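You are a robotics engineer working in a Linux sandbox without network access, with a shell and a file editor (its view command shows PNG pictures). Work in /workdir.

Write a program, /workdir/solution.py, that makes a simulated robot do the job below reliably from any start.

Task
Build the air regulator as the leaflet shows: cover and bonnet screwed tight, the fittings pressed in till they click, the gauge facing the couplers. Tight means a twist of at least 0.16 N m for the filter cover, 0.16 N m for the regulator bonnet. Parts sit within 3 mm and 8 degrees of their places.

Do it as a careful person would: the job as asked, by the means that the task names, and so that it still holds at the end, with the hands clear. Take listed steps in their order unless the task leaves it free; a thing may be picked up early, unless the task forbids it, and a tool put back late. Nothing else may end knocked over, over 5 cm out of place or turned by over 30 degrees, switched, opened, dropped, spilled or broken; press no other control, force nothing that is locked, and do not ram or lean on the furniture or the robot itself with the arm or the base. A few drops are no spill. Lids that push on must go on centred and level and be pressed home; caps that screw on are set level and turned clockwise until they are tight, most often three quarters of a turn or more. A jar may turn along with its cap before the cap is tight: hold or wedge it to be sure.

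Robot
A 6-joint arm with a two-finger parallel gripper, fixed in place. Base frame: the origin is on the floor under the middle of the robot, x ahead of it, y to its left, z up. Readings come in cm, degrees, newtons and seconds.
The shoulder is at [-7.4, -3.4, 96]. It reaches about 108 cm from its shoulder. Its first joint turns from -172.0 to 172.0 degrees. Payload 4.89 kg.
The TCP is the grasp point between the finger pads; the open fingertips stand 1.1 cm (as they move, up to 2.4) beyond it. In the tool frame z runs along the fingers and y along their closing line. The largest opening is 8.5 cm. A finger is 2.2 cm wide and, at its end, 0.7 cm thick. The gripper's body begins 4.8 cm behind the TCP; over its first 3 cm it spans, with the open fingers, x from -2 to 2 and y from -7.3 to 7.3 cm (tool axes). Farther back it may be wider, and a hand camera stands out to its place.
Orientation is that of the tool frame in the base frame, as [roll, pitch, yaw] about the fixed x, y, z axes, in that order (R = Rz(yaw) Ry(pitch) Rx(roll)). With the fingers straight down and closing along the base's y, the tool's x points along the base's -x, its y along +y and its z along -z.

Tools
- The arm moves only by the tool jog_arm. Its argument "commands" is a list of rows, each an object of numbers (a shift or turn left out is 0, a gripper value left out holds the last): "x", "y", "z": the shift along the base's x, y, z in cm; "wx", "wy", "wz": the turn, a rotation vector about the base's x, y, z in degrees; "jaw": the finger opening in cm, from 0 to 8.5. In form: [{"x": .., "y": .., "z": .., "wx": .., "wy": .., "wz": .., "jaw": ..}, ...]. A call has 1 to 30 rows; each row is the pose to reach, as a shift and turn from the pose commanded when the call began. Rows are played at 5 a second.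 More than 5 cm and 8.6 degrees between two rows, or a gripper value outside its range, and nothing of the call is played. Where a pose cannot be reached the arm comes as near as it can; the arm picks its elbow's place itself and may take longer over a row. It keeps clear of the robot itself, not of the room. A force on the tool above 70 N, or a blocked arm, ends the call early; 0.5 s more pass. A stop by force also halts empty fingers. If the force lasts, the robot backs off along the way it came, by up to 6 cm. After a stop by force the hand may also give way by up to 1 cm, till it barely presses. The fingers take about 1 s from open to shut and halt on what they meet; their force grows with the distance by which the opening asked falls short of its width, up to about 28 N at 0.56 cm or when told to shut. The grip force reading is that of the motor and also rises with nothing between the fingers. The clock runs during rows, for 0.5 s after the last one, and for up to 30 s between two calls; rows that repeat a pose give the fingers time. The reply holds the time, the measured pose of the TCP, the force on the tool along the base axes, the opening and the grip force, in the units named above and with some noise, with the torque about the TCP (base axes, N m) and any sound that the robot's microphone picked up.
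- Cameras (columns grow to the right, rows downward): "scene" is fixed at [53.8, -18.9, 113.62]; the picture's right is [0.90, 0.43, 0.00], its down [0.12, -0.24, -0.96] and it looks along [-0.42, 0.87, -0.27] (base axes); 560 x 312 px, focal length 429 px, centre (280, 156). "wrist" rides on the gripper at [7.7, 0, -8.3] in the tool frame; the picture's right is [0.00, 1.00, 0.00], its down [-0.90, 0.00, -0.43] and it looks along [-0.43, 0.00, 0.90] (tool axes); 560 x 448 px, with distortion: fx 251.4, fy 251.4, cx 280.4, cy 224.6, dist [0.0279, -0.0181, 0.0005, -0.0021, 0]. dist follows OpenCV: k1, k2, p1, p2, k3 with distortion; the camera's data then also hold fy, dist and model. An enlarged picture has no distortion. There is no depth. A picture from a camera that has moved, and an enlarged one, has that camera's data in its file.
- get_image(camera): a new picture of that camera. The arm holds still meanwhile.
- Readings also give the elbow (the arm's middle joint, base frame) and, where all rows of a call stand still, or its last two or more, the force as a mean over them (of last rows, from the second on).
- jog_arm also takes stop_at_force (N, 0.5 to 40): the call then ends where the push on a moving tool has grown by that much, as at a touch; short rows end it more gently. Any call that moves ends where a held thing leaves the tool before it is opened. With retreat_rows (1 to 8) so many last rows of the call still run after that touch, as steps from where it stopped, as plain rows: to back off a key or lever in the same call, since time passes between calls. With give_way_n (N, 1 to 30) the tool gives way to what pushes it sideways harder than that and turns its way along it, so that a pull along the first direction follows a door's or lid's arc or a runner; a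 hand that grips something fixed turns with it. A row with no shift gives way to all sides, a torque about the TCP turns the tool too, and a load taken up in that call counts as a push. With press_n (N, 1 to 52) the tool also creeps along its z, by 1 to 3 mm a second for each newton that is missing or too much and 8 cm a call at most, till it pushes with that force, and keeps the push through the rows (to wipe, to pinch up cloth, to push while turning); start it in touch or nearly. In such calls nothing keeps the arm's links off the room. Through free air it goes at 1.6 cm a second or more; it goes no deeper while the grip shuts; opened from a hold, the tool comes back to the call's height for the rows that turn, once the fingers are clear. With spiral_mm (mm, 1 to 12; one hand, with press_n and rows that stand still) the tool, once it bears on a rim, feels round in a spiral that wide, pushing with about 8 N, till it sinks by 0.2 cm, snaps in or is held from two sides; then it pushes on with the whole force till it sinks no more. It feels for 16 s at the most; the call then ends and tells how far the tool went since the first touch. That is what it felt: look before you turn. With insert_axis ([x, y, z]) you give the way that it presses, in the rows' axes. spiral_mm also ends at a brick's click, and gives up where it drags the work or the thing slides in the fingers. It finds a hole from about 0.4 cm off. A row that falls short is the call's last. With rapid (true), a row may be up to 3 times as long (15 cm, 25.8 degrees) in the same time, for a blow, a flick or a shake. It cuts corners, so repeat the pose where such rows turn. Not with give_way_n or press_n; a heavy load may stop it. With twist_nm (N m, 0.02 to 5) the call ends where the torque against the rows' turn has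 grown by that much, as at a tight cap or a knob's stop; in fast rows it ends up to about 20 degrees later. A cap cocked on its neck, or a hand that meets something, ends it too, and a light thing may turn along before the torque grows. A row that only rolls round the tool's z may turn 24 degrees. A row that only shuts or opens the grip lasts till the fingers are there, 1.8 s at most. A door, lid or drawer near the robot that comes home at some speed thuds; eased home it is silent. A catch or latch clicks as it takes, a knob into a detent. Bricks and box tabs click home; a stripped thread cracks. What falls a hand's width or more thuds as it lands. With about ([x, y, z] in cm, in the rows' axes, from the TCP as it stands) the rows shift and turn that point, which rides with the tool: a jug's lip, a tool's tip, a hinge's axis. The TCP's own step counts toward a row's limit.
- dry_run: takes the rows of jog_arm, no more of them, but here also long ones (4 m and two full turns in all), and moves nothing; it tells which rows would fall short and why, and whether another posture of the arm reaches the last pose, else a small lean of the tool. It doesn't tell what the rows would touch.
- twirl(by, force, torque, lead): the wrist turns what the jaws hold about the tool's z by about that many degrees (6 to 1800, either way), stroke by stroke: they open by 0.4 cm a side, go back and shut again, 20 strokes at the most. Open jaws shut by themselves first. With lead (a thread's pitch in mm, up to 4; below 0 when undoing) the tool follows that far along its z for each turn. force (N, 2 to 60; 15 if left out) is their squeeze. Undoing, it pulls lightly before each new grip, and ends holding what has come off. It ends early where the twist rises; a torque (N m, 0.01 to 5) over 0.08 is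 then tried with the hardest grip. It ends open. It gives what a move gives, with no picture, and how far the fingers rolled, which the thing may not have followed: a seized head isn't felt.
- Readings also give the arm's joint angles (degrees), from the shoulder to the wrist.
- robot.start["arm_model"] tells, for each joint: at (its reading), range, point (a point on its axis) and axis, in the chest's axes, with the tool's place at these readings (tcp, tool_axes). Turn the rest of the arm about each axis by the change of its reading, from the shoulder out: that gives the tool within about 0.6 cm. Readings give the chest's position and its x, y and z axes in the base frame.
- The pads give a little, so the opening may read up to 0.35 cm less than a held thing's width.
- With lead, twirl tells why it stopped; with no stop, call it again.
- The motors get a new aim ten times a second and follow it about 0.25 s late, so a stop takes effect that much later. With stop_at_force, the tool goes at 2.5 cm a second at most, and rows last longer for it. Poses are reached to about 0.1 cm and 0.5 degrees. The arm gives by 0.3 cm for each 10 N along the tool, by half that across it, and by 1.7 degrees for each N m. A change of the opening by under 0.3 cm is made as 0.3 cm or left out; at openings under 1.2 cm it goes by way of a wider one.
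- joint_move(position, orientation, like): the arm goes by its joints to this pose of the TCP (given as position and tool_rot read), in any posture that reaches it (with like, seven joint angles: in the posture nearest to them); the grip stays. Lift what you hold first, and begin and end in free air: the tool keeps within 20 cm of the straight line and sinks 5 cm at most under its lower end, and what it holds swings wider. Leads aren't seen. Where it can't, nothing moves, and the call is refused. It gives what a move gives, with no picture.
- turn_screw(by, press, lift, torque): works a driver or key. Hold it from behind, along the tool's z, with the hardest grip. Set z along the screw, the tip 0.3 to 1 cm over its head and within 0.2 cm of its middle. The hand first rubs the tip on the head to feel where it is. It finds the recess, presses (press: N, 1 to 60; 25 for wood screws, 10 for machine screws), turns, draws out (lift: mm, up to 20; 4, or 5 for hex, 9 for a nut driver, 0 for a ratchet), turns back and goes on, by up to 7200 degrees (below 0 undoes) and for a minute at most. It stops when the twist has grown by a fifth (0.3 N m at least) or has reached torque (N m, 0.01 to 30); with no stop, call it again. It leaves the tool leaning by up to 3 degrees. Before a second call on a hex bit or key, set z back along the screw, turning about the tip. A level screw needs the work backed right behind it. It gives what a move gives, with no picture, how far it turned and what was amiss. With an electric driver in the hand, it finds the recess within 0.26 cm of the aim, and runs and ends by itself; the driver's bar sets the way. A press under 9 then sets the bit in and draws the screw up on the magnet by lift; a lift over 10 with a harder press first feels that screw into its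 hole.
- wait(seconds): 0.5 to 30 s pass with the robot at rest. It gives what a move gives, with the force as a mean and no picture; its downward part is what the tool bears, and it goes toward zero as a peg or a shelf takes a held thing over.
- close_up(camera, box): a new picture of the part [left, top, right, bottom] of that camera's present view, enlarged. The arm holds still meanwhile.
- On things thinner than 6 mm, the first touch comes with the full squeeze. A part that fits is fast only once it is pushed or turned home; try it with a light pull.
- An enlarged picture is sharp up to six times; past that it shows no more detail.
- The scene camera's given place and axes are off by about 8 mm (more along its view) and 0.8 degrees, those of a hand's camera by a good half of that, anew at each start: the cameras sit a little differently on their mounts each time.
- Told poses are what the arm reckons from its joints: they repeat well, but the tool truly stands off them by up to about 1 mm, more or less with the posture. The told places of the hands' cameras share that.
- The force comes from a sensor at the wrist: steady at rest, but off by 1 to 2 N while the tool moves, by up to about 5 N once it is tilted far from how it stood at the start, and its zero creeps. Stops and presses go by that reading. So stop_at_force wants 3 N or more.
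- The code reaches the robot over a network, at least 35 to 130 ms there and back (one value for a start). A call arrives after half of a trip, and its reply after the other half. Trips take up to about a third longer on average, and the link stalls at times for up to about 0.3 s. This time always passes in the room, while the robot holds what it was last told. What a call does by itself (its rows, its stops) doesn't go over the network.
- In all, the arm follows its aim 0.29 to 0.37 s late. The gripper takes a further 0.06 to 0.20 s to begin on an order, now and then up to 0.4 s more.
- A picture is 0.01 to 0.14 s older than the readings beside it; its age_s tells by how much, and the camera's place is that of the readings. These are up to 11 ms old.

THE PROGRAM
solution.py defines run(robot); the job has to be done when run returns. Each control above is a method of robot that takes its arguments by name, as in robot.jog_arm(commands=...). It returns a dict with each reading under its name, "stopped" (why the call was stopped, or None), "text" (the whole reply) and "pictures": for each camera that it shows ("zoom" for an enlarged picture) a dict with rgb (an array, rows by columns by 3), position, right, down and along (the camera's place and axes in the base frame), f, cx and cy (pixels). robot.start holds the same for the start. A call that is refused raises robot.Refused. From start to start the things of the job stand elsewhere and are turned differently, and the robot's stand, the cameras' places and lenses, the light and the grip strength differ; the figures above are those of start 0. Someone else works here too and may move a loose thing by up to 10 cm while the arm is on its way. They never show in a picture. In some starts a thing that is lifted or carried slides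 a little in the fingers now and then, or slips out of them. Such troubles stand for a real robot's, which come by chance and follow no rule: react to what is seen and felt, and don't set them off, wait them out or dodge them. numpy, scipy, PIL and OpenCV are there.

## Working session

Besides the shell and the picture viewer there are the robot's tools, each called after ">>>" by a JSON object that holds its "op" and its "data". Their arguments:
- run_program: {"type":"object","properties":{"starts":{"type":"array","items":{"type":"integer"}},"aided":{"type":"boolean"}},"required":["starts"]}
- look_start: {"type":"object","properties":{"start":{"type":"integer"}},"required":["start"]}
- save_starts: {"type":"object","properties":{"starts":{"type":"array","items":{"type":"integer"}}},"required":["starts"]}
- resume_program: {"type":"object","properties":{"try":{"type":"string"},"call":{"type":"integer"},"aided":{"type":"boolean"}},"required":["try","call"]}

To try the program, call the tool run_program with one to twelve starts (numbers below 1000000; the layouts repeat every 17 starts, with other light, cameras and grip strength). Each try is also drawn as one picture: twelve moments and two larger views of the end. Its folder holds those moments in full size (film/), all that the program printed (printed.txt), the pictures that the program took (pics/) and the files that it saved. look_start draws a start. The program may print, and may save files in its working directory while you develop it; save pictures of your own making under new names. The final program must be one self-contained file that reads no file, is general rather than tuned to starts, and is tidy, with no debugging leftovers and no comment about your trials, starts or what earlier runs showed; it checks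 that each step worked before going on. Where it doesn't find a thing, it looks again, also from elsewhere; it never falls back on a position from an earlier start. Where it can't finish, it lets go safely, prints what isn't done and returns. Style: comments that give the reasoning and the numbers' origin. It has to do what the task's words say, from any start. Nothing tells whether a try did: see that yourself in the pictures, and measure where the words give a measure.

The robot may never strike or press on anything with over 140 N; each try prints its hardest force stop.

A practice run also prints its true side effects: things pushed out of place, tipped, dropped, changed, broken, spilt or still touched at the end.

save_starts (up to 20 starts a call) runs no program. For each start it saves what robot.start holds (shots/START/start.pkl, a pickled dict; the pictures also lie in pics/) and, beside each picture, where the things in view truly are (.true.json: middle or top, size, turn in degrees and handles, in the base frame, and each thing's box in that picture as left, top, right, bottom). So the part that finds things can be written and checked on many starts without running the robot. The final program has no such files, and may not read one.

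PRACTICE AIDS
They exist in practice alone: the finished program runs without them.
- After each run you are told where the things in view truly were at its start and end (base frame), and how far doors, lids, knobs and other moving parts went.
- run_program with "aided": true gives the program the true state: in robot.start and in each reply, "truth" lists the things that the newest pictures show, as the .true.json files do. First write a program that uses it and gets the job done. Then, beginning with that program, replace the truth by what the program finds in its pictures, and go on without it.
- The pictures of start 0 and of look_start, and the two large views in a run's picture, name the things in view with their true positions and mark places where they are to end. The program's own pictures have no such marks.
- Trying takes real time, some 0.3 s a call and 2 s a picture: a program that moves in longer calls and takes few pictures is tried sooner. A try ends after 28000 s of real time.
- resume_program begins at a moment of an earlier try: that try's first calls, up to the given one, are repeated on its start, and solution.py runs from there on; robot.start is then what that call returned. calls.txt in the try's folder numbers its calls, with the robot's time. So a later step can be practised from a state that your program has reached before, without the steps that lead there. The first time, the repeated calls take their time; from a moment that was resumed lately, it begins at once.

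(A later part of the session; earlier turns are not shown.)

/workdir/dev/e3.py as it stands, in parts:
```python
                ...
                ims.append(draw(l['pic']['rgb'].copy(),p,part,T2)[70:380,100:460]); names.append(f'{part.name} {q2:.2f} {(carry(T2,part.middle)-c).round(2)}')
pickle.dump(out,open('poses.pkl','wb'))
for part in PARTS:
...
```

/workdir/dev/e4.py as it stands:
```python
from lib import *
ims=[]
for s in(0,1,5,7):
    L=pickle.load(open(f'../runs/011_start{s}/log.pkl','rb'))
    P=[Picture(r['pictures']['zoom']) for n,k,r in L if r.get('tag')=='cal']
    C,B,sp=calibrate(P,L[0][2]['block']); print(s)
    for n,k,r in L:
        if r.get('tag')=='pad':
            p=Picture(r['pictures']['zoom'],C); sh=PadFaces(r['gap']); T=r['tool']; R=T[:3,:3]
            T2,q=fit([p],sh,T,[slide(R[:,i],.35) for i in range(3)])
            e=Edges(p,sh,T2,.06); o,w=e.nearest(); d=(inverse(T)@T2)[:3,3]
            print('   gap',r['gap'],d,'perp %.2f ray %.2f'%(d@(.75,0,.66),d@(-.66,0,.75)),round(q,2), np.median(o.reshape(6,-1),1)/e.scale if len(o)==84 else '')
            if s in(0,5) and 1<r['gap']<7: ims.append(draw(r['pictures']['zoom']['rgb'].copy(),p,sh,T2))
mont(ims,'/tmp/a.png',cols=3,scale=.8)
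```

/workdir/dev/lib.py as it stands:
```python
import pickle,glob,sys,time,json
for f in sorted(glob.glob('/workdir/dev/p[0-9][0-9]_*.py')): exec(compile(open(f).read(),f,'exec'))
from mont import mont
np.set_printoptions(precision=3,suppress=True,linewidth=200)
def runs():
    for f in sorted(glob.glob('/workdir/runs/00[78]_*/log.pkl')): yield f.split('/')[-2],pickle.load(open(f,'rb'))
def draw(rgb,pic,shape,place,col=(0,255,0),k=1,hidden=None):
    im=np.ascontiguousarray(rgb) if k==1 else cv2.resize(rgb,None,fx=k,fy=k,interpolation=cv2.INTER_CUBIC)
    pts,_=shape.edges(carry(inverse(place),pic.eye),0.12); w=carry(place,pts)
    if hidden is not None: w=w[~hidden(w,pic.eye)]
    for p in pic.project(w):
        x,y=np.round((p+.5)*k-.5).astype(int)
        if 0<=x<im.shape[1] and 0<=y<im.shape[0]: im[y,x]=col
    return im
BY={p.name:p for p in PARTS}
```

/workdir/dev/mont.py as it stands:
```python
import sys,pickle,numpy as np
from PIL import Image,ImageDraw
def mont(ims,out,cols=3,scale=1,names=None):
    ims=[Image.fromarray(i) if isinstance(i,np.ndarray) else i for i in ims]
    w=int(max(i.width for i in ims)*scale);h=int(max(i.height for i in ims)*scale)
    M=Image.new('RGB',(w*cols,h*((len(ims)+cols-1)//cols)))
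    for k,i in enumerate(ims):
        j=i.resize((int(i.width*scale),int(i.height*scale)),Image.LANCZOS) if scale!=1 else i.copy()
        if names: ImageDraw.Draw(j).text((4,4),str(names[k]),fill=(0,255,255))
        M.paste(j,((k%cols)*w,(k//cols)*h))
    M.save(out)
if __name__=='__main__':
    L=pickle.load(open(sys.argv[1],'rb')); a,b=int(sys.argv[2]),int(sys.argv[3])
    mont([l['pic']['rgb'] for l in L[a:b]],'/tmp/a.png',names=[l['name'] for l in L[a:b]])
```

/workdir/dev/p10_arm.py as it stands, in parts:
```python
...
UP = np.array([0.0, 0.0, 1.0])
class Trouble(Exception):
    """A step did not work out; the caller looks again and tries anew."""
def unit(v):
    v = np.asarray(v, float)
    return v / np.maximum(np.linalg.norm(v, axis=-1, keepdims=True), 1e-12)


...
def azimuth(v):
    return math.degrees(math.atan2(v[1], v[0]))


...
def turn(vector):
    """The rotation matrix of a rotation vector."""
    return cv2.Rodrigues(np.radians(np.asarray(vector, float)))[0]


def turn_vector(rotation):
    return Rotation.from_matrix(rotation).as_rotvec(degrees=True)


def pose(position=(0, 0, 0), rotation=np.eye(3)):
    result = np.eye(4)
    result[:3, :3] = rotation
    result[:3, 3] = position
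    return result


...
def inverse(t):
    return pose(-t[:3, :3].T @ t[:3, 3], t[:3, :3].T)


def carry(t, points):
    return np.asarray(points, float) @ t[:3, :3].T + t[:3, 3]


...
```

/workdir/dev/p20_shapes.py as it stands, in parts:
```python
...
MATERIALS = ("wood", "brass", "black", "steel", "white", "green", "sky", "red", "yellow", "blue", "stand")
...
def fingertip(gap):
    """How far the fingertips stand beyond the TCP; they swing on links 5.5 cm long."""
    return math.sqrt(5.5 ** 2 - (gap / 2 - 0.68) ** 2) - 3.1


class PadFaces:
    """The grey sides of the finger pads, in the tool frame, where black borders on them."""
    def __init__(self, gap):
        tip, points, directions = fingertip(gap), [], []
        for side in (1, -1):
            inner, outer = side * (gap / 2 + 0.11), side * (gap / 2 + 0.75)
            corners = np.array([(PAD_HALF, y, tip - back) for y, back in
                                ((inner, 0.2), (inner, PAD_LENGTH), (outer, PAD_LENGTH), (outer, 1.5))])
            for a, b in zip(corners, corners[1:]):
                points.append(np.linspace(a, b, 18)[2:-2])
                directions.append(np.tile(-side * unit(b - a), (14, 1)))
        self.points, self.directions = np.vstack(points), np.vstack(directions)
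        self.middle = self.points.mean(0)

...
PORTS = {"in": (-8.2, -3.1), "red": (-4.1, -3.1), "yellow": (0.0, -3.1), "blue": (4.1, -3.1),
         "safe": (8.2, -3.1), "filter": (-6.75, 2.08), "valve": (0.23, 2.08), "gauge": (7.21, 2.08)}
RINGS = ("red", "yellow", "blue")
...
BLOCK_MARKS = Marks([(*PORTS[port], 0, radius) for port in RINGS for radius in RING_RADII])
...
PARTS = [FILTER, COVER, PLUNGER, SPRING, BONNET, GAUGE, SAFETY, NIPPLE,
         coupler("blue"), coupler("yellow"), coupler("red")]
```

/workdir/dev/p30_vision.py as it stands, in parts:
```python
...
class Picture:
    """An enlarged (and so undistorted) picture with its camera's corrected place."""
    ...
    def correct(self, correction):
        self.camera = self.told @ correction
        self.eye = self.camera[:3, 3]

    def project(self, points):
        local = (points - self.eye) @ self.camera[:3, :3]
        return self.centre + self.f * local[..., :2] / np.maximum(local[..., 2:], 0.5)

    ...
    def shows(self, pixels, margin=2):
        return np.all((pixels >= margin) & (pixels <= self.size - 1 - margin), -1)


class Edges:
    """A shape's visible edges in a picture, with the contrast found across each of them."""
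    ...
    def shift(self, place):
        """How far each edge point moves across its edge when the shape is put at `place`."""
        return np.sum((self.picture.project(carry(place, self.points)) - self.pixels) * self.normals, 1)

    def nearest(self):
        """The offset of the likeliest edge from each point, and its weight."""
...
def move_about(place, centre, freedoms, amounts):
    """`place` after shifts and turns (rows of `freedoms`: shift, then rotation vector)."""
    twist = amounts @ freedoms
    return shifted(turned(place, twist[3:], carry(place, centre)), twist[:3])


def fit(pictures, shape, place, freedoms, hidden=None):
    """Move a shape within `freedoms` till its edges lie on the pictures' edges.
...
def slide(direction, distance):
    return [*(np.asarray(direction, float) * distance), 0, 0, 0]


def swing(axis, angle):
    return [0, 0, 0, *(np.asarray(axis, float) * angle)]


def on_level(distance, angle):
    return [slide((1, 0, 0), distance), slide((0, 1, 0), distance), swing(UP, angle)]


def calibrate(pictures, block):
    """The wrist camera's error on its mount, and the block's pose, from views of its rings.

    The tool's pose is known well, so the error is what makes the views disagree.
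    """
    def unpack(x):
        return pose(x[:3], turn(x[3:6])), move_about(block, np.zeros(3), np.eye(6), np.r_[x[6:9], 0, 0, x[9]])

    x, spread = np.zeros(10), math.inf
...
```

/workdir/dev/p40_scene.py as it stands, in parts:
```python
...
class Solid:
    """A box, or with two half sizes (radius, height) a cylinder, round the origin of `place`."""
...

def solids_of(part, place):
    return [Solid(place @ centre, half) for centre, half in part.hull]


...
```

```bash
cd /workdir/dev; sed -i 's/np.tile(-side \* unit(b - a), (14, 1))/np.tile(side * unit(b - a), (14, 1))/' p20_shapes.py; rm -f /tmp/a.png; python e4.py
```

```text
0
   gap 8.52 [ 0.163 -0.1    0.047] perp 0.15 ray -0.07 0.63 [ 0.    -0.012 -0.05   0.     0.013 -0.049]
   gap 6.03 [ 0.185 -0.097  0.012] perp 0.15 ray -0.11 0.64 [-0.    -0.007 -0.049 -0.     0.013 -0.053]
   gap 4.05 [-0.    -0.033  0.192] perp 0.13 ray 0.14 0.65 [ 0.    -0.007 -0.051 -0.054  0.007  0.   ]
   gap 2.04 [-0.315 -0.092 -0.   ] perp -0.24 ray 0.21 0.49 
   gap 0.0 [-2.014 -0.048  0.   ] perp -1.51 ray 1.33 0.98 
1
   gap 8.53 [-0.034  0.026  0.102] perp 0.04 ray 0.10 0.73 [-0.002 -0.002 -0.059 -0.024  0.004 -0.01 ]
   gap 6.05 [-0.156 -0.029  0.227] perp 0.03 ray 0.27 0.67 [-0.053 -0.002  0.    -0.053  0.001 -0.   ]
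   gap 4.05 [-0.081  0.029  0.157] perp 0.04 ray 0.17 0.66 [ 0.    -0.002 -0.058 -0.058  0.002  0.   ]
   gap 2.05 [-0.138 -0.089  0.236] perp 0.05 ray 0.27 0.66 [-0.056 -0.001  0.    -0.     0.002 -0.056]
   gap 0.0 [-0.836 -0.021  1.021] perp 0.05 ray 1.32 0.56 [-0.008 -0.001 -0.029 -0.016  0.001 -0.056]
5
   gap 8.51 [0.023 0.01  0.106] perp 0.09 ray 0.06 0.76 [-0.001 -0.01  -0.048 -0.026  0.011 -0.017]
   gap 6.04 [-0.019  0.015  0.148] perp 0.08 ray 0.12 0.75 [-0.002 -0.01  -0.054 -0.022  0.011 -0.019]
   gap 4.03 [-0.01   0.01   0.147] perp 0.09 ray 0.12 0.66 [-0.    -0.006 -0.059 -0.043  0.007 -0.001]
   gap 2.05 [-0.098  0.01   0.253] perp 0.09 ray 0.25 0.65 [ 0.    -0.004 -0.058 -0.058  0.004 -0.   ]
   gap 0.0 [-1.026 -0.076  1.219] perp 0.04 ray 1.59 0.49 [-0.007 -0.001  0.056 -0.036  0.001 -0.059]
7
   gap 8.51 [-0.104 -0.06   0.114] perp -0.00 ray 0.15 0.61 
   gap 6.05 [-0.062  0.011  0.094] perp 0.02 ray 0.11 0.62 
   gap 4.05 [ 0.105 -0.033 -0.067] perp 0.03 ray -0.12 0.7 
   gap 2.05 [-0.135 -0.113  0.191] perp 0.02 ray 0.23 0.75 
   gap 0.0 [-0.58  -0.074  0.669] perp 0.01 ray 0.88 0.51 [-0.009 -0.001  0.002 -0.039  0.    -0.014]
```

```bash
cd /workdir/dev; cat > e5.py <<'E'
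from lib import *
# profiles across the pad in tool-y, at several z
for s in(0,1,5,7):
    L=pickle.load(open(f'../runs/011_start{s}/log.pkl','rb'))
    P=[Picture(r['pictures']['zoom']) for n,k,r in L if r.get('tag')=='cal']
    C,B,sp=calibrate(P,L[0][2]['block'])
    for n,k,r in L:
        if r.get('tag')=='pad' and r['gap']<7:
            p=Picture(r['pictures']['zoom'],C); T=r['tool']; g=r['gap']; out=[]
            for side in(1,-1):
                ys=np.arange(-.3,1.15,.01); zs=fingertip(g)-np.linspace(2.,2.6,9)
                pts=np.array([[(1.1,side*(g/2+y),z) for y in ys] for z in zs])
                v=cv2.remap(p.tones[...,0].copy(),p.project(carry(T,pts)).astype(np.float32),None,cv2.INTER_LINEAR).mean(0)
                d=np.gradient(v); m=(ys>(-.1 if g>0 else -.0))&(ys<.4); a=ys[m][d[m].argmax()]; m=(ys>.5)&(ys<1); b=ys[m][d[m].argmin()]; out+=[a,b]
            print(s,g,'inner %.3f outer %.3f  centre %.3f %.3f'%((out[0]+out[2])/2,(out[1]+out[3])/2,(out[0]-out[2])/2,(out[1]-out[3])/2))
E
python e5.py
```

```text
0 6.03 inner 0.195 outer 0.715  centre -0.095 -0.095
0 4.05 inner 0.175 outer 0.685  centre -0.095 -0.095
0 2.04 inner 0.165 outer 0.675  centre -0.095 -0.095
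0 0.0 inner 0.080 outer 0.585  centre -0.080 -0.085
1 6.05 inner 0.140 outer 0.660  centre -0.030 -0.030
1 4.05 inner 0.140 outer 0.660  centre -0.030 -0.030
1 2.05 inner 0.145 outer 0.650  centre -0.035 -0.030
1 0.0 inner 0.080 outer 0.570  centre -0.020 -0.030
5 6.04 inner 0.165 outer 0.690  centre -0.055 -0.050
5 4.03 inner 0.170 outer 0.690  centre -0.050 -0.050
5 2.05 inner 0.150 outer 0.665  centre -0.050 -0.045
5 0.0 inner 0.075 outer 0.570  centre -0.055 -0.040
7 6.05 inner 0.140 outer 0.650  centre -0.050 -0.050
7 4.05 inner 0.145 outer 0.655  centre -0.045 -0.045
7 2.05 inner 0.150 outer 0.650  centre -0.040 -0.040
7 0.0 inner 0.075 outer 0.570  centre -0.015 -0.030
```

```bash
cd /workdir/dev; sed -i 's/gap \/ 2 + 0.11), side \* (gap \/ 2 + 0.75)/gap \/ 2 + 0.14), side * (gap \/ 2 + 0.655)/' p20_shapes.py
python - <<'E'
s=open('/workdir/dev/p30_vision.py').read()
a=s.index('def calibrate')
s=s[:a]+'''def calibrate(views, block, pads):
    """The wrist camera's error on its mount, and the block's pose.

    `views` are pictures of the block's rings from several sides, and `pads` pictures of the
    fingers, each with the tool's pose and the opening. The error is what makes them disagree.
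    """
    def unpack(x):
        return pose(x[:3], turn(x[3:6])), move_about(block, np.zeros(3), np.eye(6), np.r_[x[6:9], 0, 0, x[9]])

    def traced(picture, shape, place, freedoms):
        edges = Edges(picture, shape, fit([picture], shape, place, freedoms)[0], 0.06)
        if len(edges.points) < 50:
            return []
        offsets, weights = edges.nearest()
        edges.pixels = edges.pixels + edges.normals * offsets[:, None]
        return [(edges, weights / (1 + (offsets / 2) ** 4))] if weights.mean() > 0.6 else []

    def errors(x):
        correction, place = unpack(x)
        rows = [x[:6] / 0.5]  # the mount is told to be off by about 0.5 cm and 0.5 degrees
        # The rings share the arm's error of 0.1 cm; the pads do not.
        for edges, weights, where, error in [(*r, place, 0.1) for r in rings] + [(*f, 0.02) for f in faces]:
            edges.picture.correct(correction)
            rows.append(edges.shift(where) / edges.scale / error * weights)
        return np.concatenate(rows)

    x, faces = np.zeros(10), []
    for reach in (1.5, 0.3):
        correction, place = unpack(x)
        for picture in views + [pad[0] for pad in pads]:
            picture.correct(correction)
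        rings = [found for picture in views for found in
                 traced(picture, BLOCK_MARKS, place, on_level(reach, 2.5 * reach) + [slide(UP, reach)])]
        if len(rings) < 3:
            raise Trouble("too few views of the block")
        if x.any():
            faces = [(*found, tool) for picture, tool, gap in pads for found in
                     traced(picture, PadFaces(gap), tool, [slide(axis, 0.4) for axis in tool[:3, :3].T])]
        x = least_squares(errors, x, loss="soft_l1").x
    if np.sqrt(np.mean(errors(x)[6:] ** 2)) > 0.8:
        raise Trouble("the views of the block do not agree")
    return unpack(x)
'''
open('/workdir/dev/p30_vision.py','w').write(s)
s=open('/workdir/dev/p50_hand.py').read()
E
cat > e4.py <<'E'
from lib import *
cal={}
for s in(0,1,5,7):
    L=pickle.load(open(f'../runs/011_start{s}/log.pkl','rb'))
    P=[Picture(r['pictures']['zoom']) for n,k,r in L if r.get('tag')=='cal']
    pads=[(Picture(r['pictures']['zoom']),r['tool'],r['gap']) for n,k,r in L if r.get('tag')=='pad']
    for pp in([],[pads[1]],[pads[0],pads[3]],[pads[1],pads[3]]):
        C,B=calibrate(P,L[0][2]['block'],pp); print(s,C[:3,3],turn_vector(C[:3,:3]),B[:3,3],round(azimuth(B[:3,0]),2))
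    cal[s]=C,B
    print('  per view',[ (lambda r:((r[0]-B)[:2,3].round(2).tolist()))(fit([p],BLOCK_MARKS,B,on_level(.2,.5))) for p in P])
    for p,T,g in pads[:4]:
        p.correct(C); sh=PadFaces(g); R=T[:3,:3]; T2,q=fit([p],sh,T,[slide(R[:,i],.35) for i in range(3)]); print('    ',g,(inverse(T)@T2)[:3,3],round(q,2),end='')
    print()
pickle.dump(cal,open('cal11.pkl','wb'))
E
python e4.py
```

```text
0 [-0.148 -0.588 -0.133] [ 0.513  0.059 -0.095] [22.003 64.225 76.752] -45.2
0 [-0.058 -0.415 -0.209] [ 0.803 -0.071 -0.384] [21.977 64.233 76.83 ] -44.94
0 [-0.026 -0.407 -0.206] [ 0.827 -0.16  -0.227] [21.976 64.228 76.832] -45.14
0 [-0.04  -0.412 -0.207] [ 0.812 -0.117 -0.331] [21.976 64.231 76.831] -45.02
  per view [[-0.02, -0.01], [0.03, 0.04], [0.05, 0.01], [-0.03, -0.04], [-0.04, 0.01], [-0.02, 0.0]]
     8.52 [ 0.011  0.004 -0.003] 0.97     6.03 [ 0.012 -0.001 -0.008] 0.99     4.05 [-0.006 -0.004  0.015] 1.0     2.04 [ 0.012 -0.005  0.011] 1.0
1 [-0.049  0.244  0.125] [ 0.264  0.55  -0.243] [60.996 25.053 76.732] -90.1
1 [-0.016  0.28   0.057] [ 0.302  0.498 -0.347] [60.99  25.06  76.752] -90.01
1 [-0.007  0.295  0.06 ] [ 0.331  0.475 -0.304] [60.99  25.059 76.757] -90.07
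1 [-0.011  0.285  0.049] [ 0.306  0.487 -0.334] [60.99  25.059 76.755] -90.03
  per view [[-0.0, 0.01], [0.01, 0.02], [0.02, 0.0], [-0.0, -0.0], [-0.01, -0.02], [-0.0, 0.03]]
     8.53 [ 0.011 -0.002 -0.012] 1.0     6.05 [-0.003 -0.001 -0.004] 1.0     4.05 [-0.003 -0.002 -0.003] 1.0     2.05 [-0.004 -0.001  0.015] 1.0
5 [-0.023 -0.194 -0.042] [-0.576  0.596 -0.05 ] [39.624 53.676 76.708] -45.07
5 [ 0.018 -0.082 -0.104] [-0.399  0.551 -0.227] [39.607 53.685 76.756] -44.9
5 [ 0.033 -0.063 -0.093] [-0.357  0.507 -0.144] [39.609 53.683 76.763] -45.0
5 [ 0.025 -0.076 -0.112] [-0.392  0.531 -0.207] [39.607 53.684 76.76 ] -44.93
  per view [[-0.02, 0.0], [-0.0, 0.03], [0.04, -0.01], [-0.01, -0.02], [-0.03, -0.01], [0.01, 0.01]]
     8.51 [ 0.023  0.003 -0.027] 0.99     6.04 [ 0.007 -0.    -0.016] 1.0     4.03 [ 0.027 -0.002 -0.03 ] 1.0     2.05 [-0.002 -0.002  0.013] 1.0
7 [0.453 0.059 0.339] [-0.239  0.275 -0.182] [56.016 24.946 76.804] -90.22
7 [0.483 0.075 0.274] [-0.23   0.264 -0.463] [56.007 24.963 76.814] -89.93
7 [0.483 0.095 0.295] [-0.187  0.263 -0.453] [56.008 24.963 76.821] -89.94
7 [0.485 0.081 0.269] [-0.223  0.26  -0.465] [56.007 24.963 76.817] -89.93
  per view [[0.0, 0.01], [-0.01, -0.0], [0.02, -0.0], [-0.0, 0.0], [-0.02, -0.02], [0.0, 0.02]]
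     8.51 [ 0.019  0.005 -0.029] 1.0     6.05 [-0.007 -0.    -0.001] 1.0     4.05 [ 0.001 -0.    -0.003] 1.0     2.05 [ 0.01  -0.001 -0.001] 1.0
```

```bash
cd /workdir/dev; python - <<'E'
s=open('p40_scene.py').read()
s=s.replace('''def solids_of(''','''def fingers(tool, gap):
    """The pads and the fingers behind them, a little enlarged, as things that hide others."""
    tip = fingertip(gap)
    return [Solid(tool @ pose((0, side * (gap / 2 + out), tip - back)), half) for side in (1, -1)
            for out, back, half in ((0.33, 1.85, (1.17, 0.4, 1.95)), (1.0, 2.4, (0.8, 0.5, 1.9)),
                                    (1.7, 5.2, (1.5, 1.6, 1.4)))]


def behind(solids):
    """A test for the points that these solids hide from an eye."""
    def hidden(points, eye):
        result = np.zeros(len(points), bool)
        for solid in solids:
            result |= solid.hides(points, eye)
        return result
    return hidden


def solids_of(''')
s=s.replace('''

def fingers(''','''
    def hides(self, points, eye):
        """Whether the solid lies between each point and the eye."""
        a, ray = carry(self.back, eye), (points - eye) @ self.back[:3, :3].T + 1e-9
        half = self.half[[0, 0, 1]] if len(self.half) == 2 else self.half
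        ends = np.sort([(-half - a) / ray, (half - a) / ray], 0)
        enter, leave = ends[0].max(1), ends[1].min(1)
        if len(self.half) == 2:
            flat = np.sum(ray[:, :2] ** 2, 1)
            middle = -(ray[:, :2] @ a[:2]) / flat
            spread = np.sqrt(np.maximum(middle ** 2 - (a[:2] @ a[:2] - half[0] ** 2) / flat, 0))
            enter, leave = np.maximum(enter, middle - spread), np.minimum(leave, middle + spread)
        return (enter < leave) & (enter < 1) & (leave > 0)


def fingers(''',1)
open('p40_scene.py','w').write(s)
E
cat > e6.py <<'E'
from lib import *
cal=pickle.load(open('cal11.pkl','rb')); ims={}
for s in(0,1,5,7):
    L=pickle.load(open(f'../runs/011_start{s}/log.pkl','rb')); C,B=cal[s]; last=None
    for n,k,r in L:
        if r.get('tag')=='hand':
            part=BY[r['part']]; p=Picture(r['pictures']['zoom'],C); T=r['tool']; R=T[:3,:3]; hid=behind(fingers(T,r['gap']))
            T2,q=fit([p],part,T@r['grip'],[slide(R[:,0],.4),slide(R[:,2],.4),swing(R[:,1],8)],hid)
            d=inverse(T)@T2; sh=carry(d,part.middle)-carry(r['grip'],part.middle)
            if last!=part: print('\n',s,part.name[:9],end=' '); last=part
            print('| %.2f %.2f %.1f q%.2f'%(sh[0],sh[2],turn_vector(d[:3,:3]@r['grip'][:3,:3].T)[1],q),end=' ')
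            ims.setdefault((part.name,s),draw(r['pictures']['zoom']['rgb'].copy(),p,part,T2,hidden=hid))
print()
K=sorted(ims); K=[k for k in K if k[1] in(1,7)]
mont([ims[k] for k in K],'/tmp/a.png',cols=4,scale=.8,names=K)
E
rm -f /tmp/a.png; python e6.py
```

```text
 0 filter el | -0.02 -0.04 1.0 q0.72 | -0.07 -0.07 1.3 q0.59 
 0 valve plu | -0.16 -0.06 5.1 q0.61 | -0.38 0.22 -0.6 q0.56 
 0 coil spri | -0.21 0.24 -2.3 q0.79 
 1 filter el | 0.06 -0.06 0.0 q0.67 | 0.22 -0.33 -2.2 q0.64 
 1 filter co | -0.08 -0.04 -0.1 q0.62 | -0.24 0.11 1.8 q0.64 
 1 valve plu | -0.20 0.28 1.4 q0.71 | -0.19 0.05 3.7 q0.68 
 1 coil spri | -0.17 0.39 -2.9 q0.64 | -0.09 0.21 -3.2 q0.76 
 1 regulator | -0.22 0.05 -1.2 q0.68 | -0.26 0.06 -1.6 q0.70 
 5 filter el | 0.05 -0.12 0.2 q0.58 | 0.13 -0.15 1.6 q0.59 
 5 valve plu | -0.30 0.25 3.6 q0.67 | -0.49 0.31 -0.3 q0.52 
 5 coil spri | -0.20 0.25 -2.9 q0.80 | -0.25 0.30 -2.4 q0.76 
 5 regulator | -0.08 0.07 0.1 q0.66 | -0.05 -0.02 -0.1 q0.82 
 7 filter el | -0.35 0.34 1.5 q0.51 | -0.02 -0.04 0.3 q0.75 
 7 filter co | -0.01 0.09 0.6 q0.78 | 0.07 0.13 2.2 q0.73 
 7 valve plu | -0.31 0.38 3.6 q0.74 | -0.07 -0.15 3.6 q0.67 
 7 coil spri | -0.09 0.28 -3.9 q0.79 | 0.02 0.09 -0.7 q0.76 
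 7 regulator | -0.08 0.12 -0.8 q0.65 | 0.05 0.11 -0.4 q0.71 
```

View /tmp/a.png

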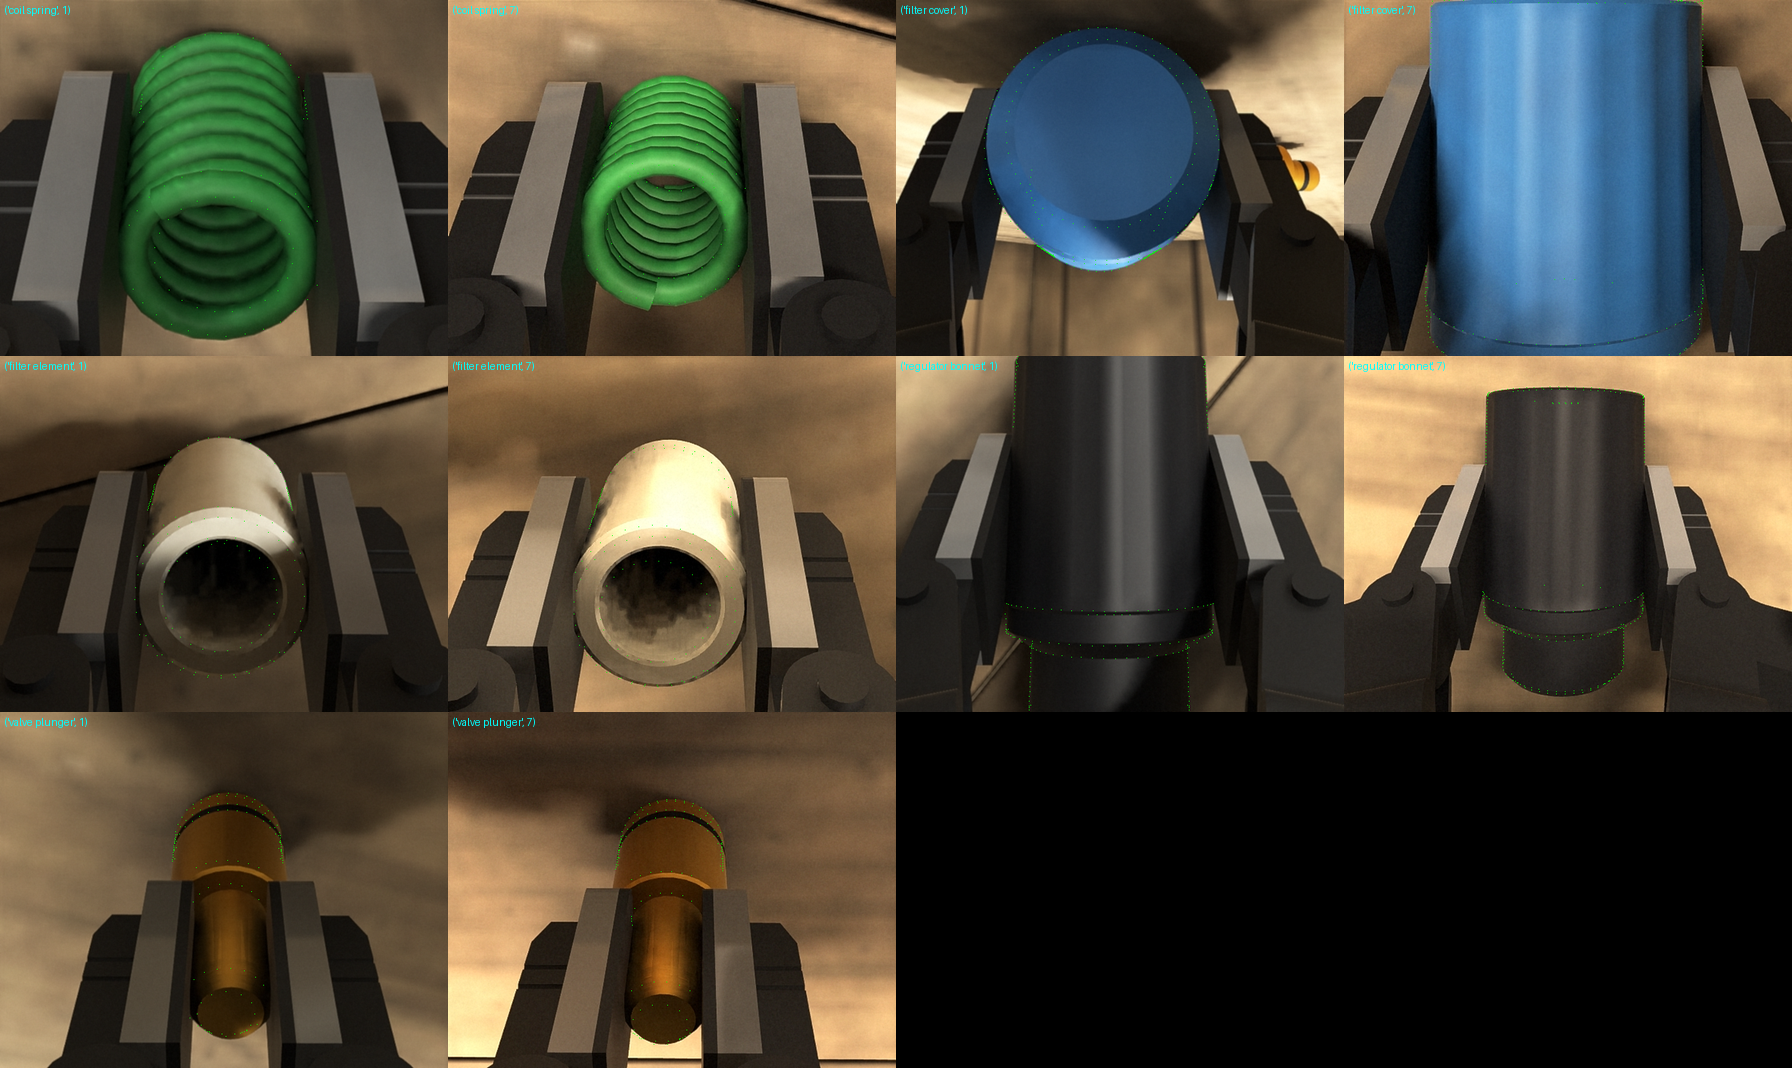

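```bash
cd /workdir/dev; cat > e7.py <<'E'
from lib import *
cal=pickle.load(open('cal.pkl','rb')); poses=pickle.load(open('poses.pkl','rb'))
import collections
S=collections.defaultdict(list); rng=np.random.default_rng(0)
def samp(p,pts,ref):
    px=p.project(pts); px=px[p.shows(px)]
    if len(px)==0: return np.zeros((0,3))
    return p.tones[np.round(px[:,1]).astype(int),np.round(px[:,0]).astype(int)]-ref
for n,D in runs():
    C,B=cal[n]; refs=[];greys=[]
    for l in D['log']:
        if l['name']!='survey': continue
        p=Picture(l['pic'],C); ref=np.median(p.tones.reshape(-1,3),0); refs.append(ref)
        g=samp(p,carry(B,np.c_[rng.uniform(-4,-2,60),rng.uniform(-1,4,60),np.zeros(60)]),ref); S['block'].append(g)
        if len(g): greys.append(np.median(g,0))
        for c in RINGS:
            a=rng.uniform(0,6.3,20); S['ring '+c].append(samp(p,carry(B,np.c_[PORTS[c][0]+1.06*np.cos(a),PORTS[c][1]+1.06*np.sin(a),0*a]),ref))
        for part in PARTS:
            if (n,part.name) not in poses: continue
            T,q=poses[n,part.name]; e=carry(inverse(T),p.eye)
            v=(np.sum(unit(e-part.points)*part.normals,1)>.45)&~part.hidden(part.points,e)
            for m in set(part.materials[v]):
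                if (part.materials[v]==m).sum()>12: S[MATERIALS[m]].append(samp(p,carry(T,part.points[v&(part.materials==m)]),ref))
        w=np.c_[rng.uniform(-40,40,900),rng.uniform(-15,18,900),np.full(900,-2.8)]
        w=w[~((abs(w[:,0])<33)&(w[:,1]>-7)&(w[:,1]<9))]; w=carry(B,w)
        cs=np.array([D['truth'][q.name]['centre'] for q in PARTS]); w=w[np.linalg.norm(w[:,None,:2]-cs[:,:2],axis=2).min(1)>5]
        S['wood'].append(samp(p,w,ref))
        if '6' not in n:
          for x in(-22.5,22.5): S['stand'].append(samp(p,carry(B,np.c_[x+rng.uniform(-7,7,40),-2+rng.choice([-1,1],40)*rng.uniform(1,2,40),np.full(40,-.6)]),ref))
    print(n,np.mean(refs,0).round(2),np.std(refs,0).round(2),np.mean(greys,0).round(2))
for k,v in S.items():
    v=np.vstack(v); print(k,len(v),np.percentile(v,[5,50,95],axis=0).T.round(2).tolist())
pickle.dump(dict(S),open('col.pkl','wb'))
im=np.full((700,1400,3),255,np.uint8)
cols=dict(wood=(150,110,70),brass=(255,150,0),black=(0,0,0),steel=(130,130,160),white=(0,220,220),green=(0,160,0),sky=(80,160,255),red=(255,0,0),yellow=(220,220,0),blue=(0,0,200),stand=(255,0,255),block=(200,200,200))
for k,v in S.items():
    v=np.vstack(v); v=v[rng.permutation(len(v))[:500]]
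    for t in v:
        c=cols[k.replace('ring ','')]
        cv2.circle(im,(int(300+t[1]*220),int(350-t[2]*220)),1,c,-1); cv2.circle(im,(int(1150+t[0]*200),int(350-(t[2]+t[1])*160)),1,c,-1)
cv2.imwrite('/tmp/a.png',im[...,::-1])
E
rm -f /tmp/a.png; python e7.py
```

```text
007_start1 [4.86 0.18 0.28] [0.13 0.01 0.01] [ 0.57 -0.17 -0.23]
007_start2 [4.8  0.07 0.21] [0.11 0.01 0.01] [ 0.58 -0.16 -0.23]
008_start0 [4.92 0.24 0.29] [0.15 0.01 0.  ] [ 0.57 -0.18 -0.23]
008_start10 [4.98 0.24 0.29] [0.1  0.01 0.01] [ 0.56 -0.17 -0.23]
008_start11 [4.87 0.18 0.25] [0.16 0.01 0.01] [ 0.58 -0.16 -0.23]
008_start12 [4.92 0.2  0.24] [0.14 0.01 0.01] [ 0.52 -0.17 -0.22]
008_start13 [4.91 0.21 0.29] [0.11 0.02 0.01] [ 0.52 -0.18 -0.24]
008_start5 [4.76 0.16 0.23] [0.08 0.01 0.01] [ 0.56 -0.16 -0.22]
008_start6 [4.86 0.29 0.34] [0.09 0.01 0.01] [ 0.58 -0.18 -0.24]
008_start7 [4.97 0.23 0.34] [0.15 0.01 0.01] [ 0.58 -0.17 -0.24]
008_start8 [4.69 0.24 0.34] [0.14 0.01 0.  ] [ 0.61 -0.17 -0.24]
008_start9 [4.86 0.25 0.32] [0.13 0.01 0.01] [ 0.57 -0.17 -0.24]
block 1440 [[0.47, 0.57, 0.66], [-0.19, -0.17, -0.16], [-0.25, -0.23, -0.22]]
ring red 480 [[-0.2, -0.1, -0.03], [0.8, 0.9, 1.0], [-0.2, -0.18, -0.16]]
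ring yellow 334 [[0.05, 0.28, 0.34], [-0.2, -0.09, 0.02], [0.57, 0.73, 0.97]]
ring blue 480 [[-0.23, -0.07, 0.11], [-0.65, -0.57, -0.5], [-0.93, -0.87, -0.79]]
white 2100 [[-0.41, 0.29, 0.73], [-0.23, -0.12, -0.04], [-0.23, -0.14, -0.02]]
sky 6070 [[-0.88, -0.26, 0.14], [-0.8, -0.71, -0.5], [-0.68, -0.64, -0.52]]
brass 7932 [[-0.9, -0.37, 0.35], [-0.11, 0.16, 0.26], [0.27, 0.61, 0.87]]
green 876 [[-1.32, -0.44, -0.05], [-0.91, -0.73, -0.14], [-0.19, 0.28, 0.42]]
black 11358 [[-1.6, -1.11, -0.34], [-0.17, -0.14, -0.02], [-0.28, -0.24, -0.07]]
steel 1656 [[-0.84, -0.1, 0.58], [-0.19, -0.13, -0.04], [-0.27, -0.19, -0.07]]
blue 1375 [[-0.74, -0.33, 0.03], [-0.71, -0.59, -0.21], [-1.0, -0.92, -0.64]]
yellow 1584 [[-0.36, -0.0, 0.3], [-0.13, 0.05, 0.15], [0.66, 1.05, 1.32]]
red 1232 [[-1.04, -0.53, -0.09], [0.73, 1.13, 1.33], [-0.19, -0.11, 0.26]]
wood 7072 [[-0.24, 0.02, 0.26], [-0.03, 0.0, 0.02], [-0.02, 0.01, 0.03]]
stand 1585 [[-0.25, 0.01, 0.21], [0.08, 0.16, 0.24], [0.18, 0.25, 0.33]]
```

View /tmp/a.png

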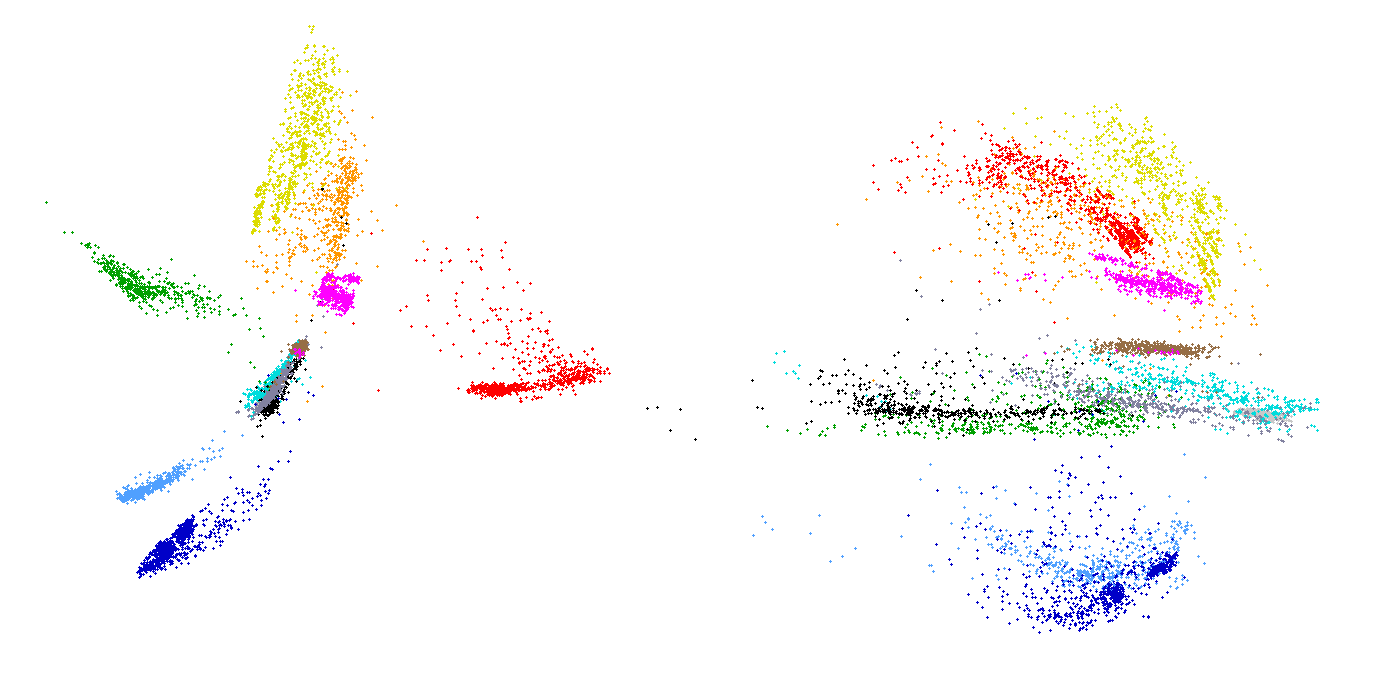

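```bash
cd /workdir/dev; rm -f /tmp/a.png; python - <<'E'
from lib import *
from PIL import Image
fs=sorted(glob.glob('../runs/008_start3/pics/*zoom.png'))+sorted(glob.glob('../runs/008_start4/pics/*zoom.png'))
mont([Image.open(f).convert('RGB') for f in fs],'/tmp/a.png',cols=3,scale=.8)
import json
for s in range(17):
    T={}
    for f in glob.glob(f'../shots/{s}/pics/*.true.json'):
        for t in json.load(open(f))['things']: T[t['name']]=t
    b=T.get('regulator block'); l=T.get('leaflet')
    c=np.array([T[p.name]['centre'][:2] for p in PARTS if p.name in T])
    st=pickle.load(open(f'../shots/{s}/start.pkl','rb'))
    print(s,st['position'],len(c),c.mean(0).round(0),b and (b['centre'],b['yaw']),l and (l['centre'][:2],l['yaw']),[k for k in T if k not in BY and k not in('leaflet','regulator block','wooden stand')])
E
```

```text
0 [-21.17, 51.86, 106.21] 11 [23. 68.] None None []
1 [50.69, 11.98, 106.27] 11 [64. 23.] ([61.0, 25.0, 75.9], -90.0) None []
2 [63.65, 10.69, 104.12] 11 [58.  4.] ([56.0, 10.0, 75.9], -90.0) ([88.6, -1.4], -92.0) []
3 [-3.75, 46.6, 103.62] 11 [38. 67.] None None []
4 [16.59, 46.4, 104.51] 11 [30. 63.] ([29.0, 64.3, 75.9], -45.0) None []
5 [10.83, 48.99, 100.48] 11 [41. 55.] ([39.6, 53.7, 75.9], -45.0) None []
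6 [5.83, 43.81, 98.68] 11 [39. 54.] ([39.6, 53.7, 75.9], -45.0) None []
7 [56.29, 13.96, 103.19] 11 [66. 28.] ([56.0, 25.0, 75.9], -90.0) ([91.5, 22.6], -93.0) []
8 [17.95, 39.78, 109.4] 11 [33. 59.] ([32.5, 53.7, 75.9], -45.0) None []
9 [0.4, 44.69, 106.44] 11 [29. 59.] ([29.0, 57.3, 75.9], -45.0) None []
10 [54.81, 22.23, 105.48] 11 [33. 54.] None None ['cylinder liner', 'valve plate']
11 [4.95, 49.67, 105.89] 11 [26. 63.] ([29.0, 64.3, 75.9], -45.0) None []
12 [11.99, 46.47, 107.17] 11 [39. 48.] ([32.5, 53.7, 75.9], -45.0) None []
13 [37.4, 34.68, 99.07] 11 [36. 48.] ([36.1, 50.2, 75.9], -45.0) None []
14 [43.81, 36.38, 103.92] 11 [42. 60.] ([36.1, 64.3, 75.9], -45.0) None []
15 [52.36, 19.83, 106.63] 11 [45. 68.] None None []
16 [53.76, 15.86, 106.65] 11 [34. 66.] None None ['cylinder liner', 'valve plate']
```

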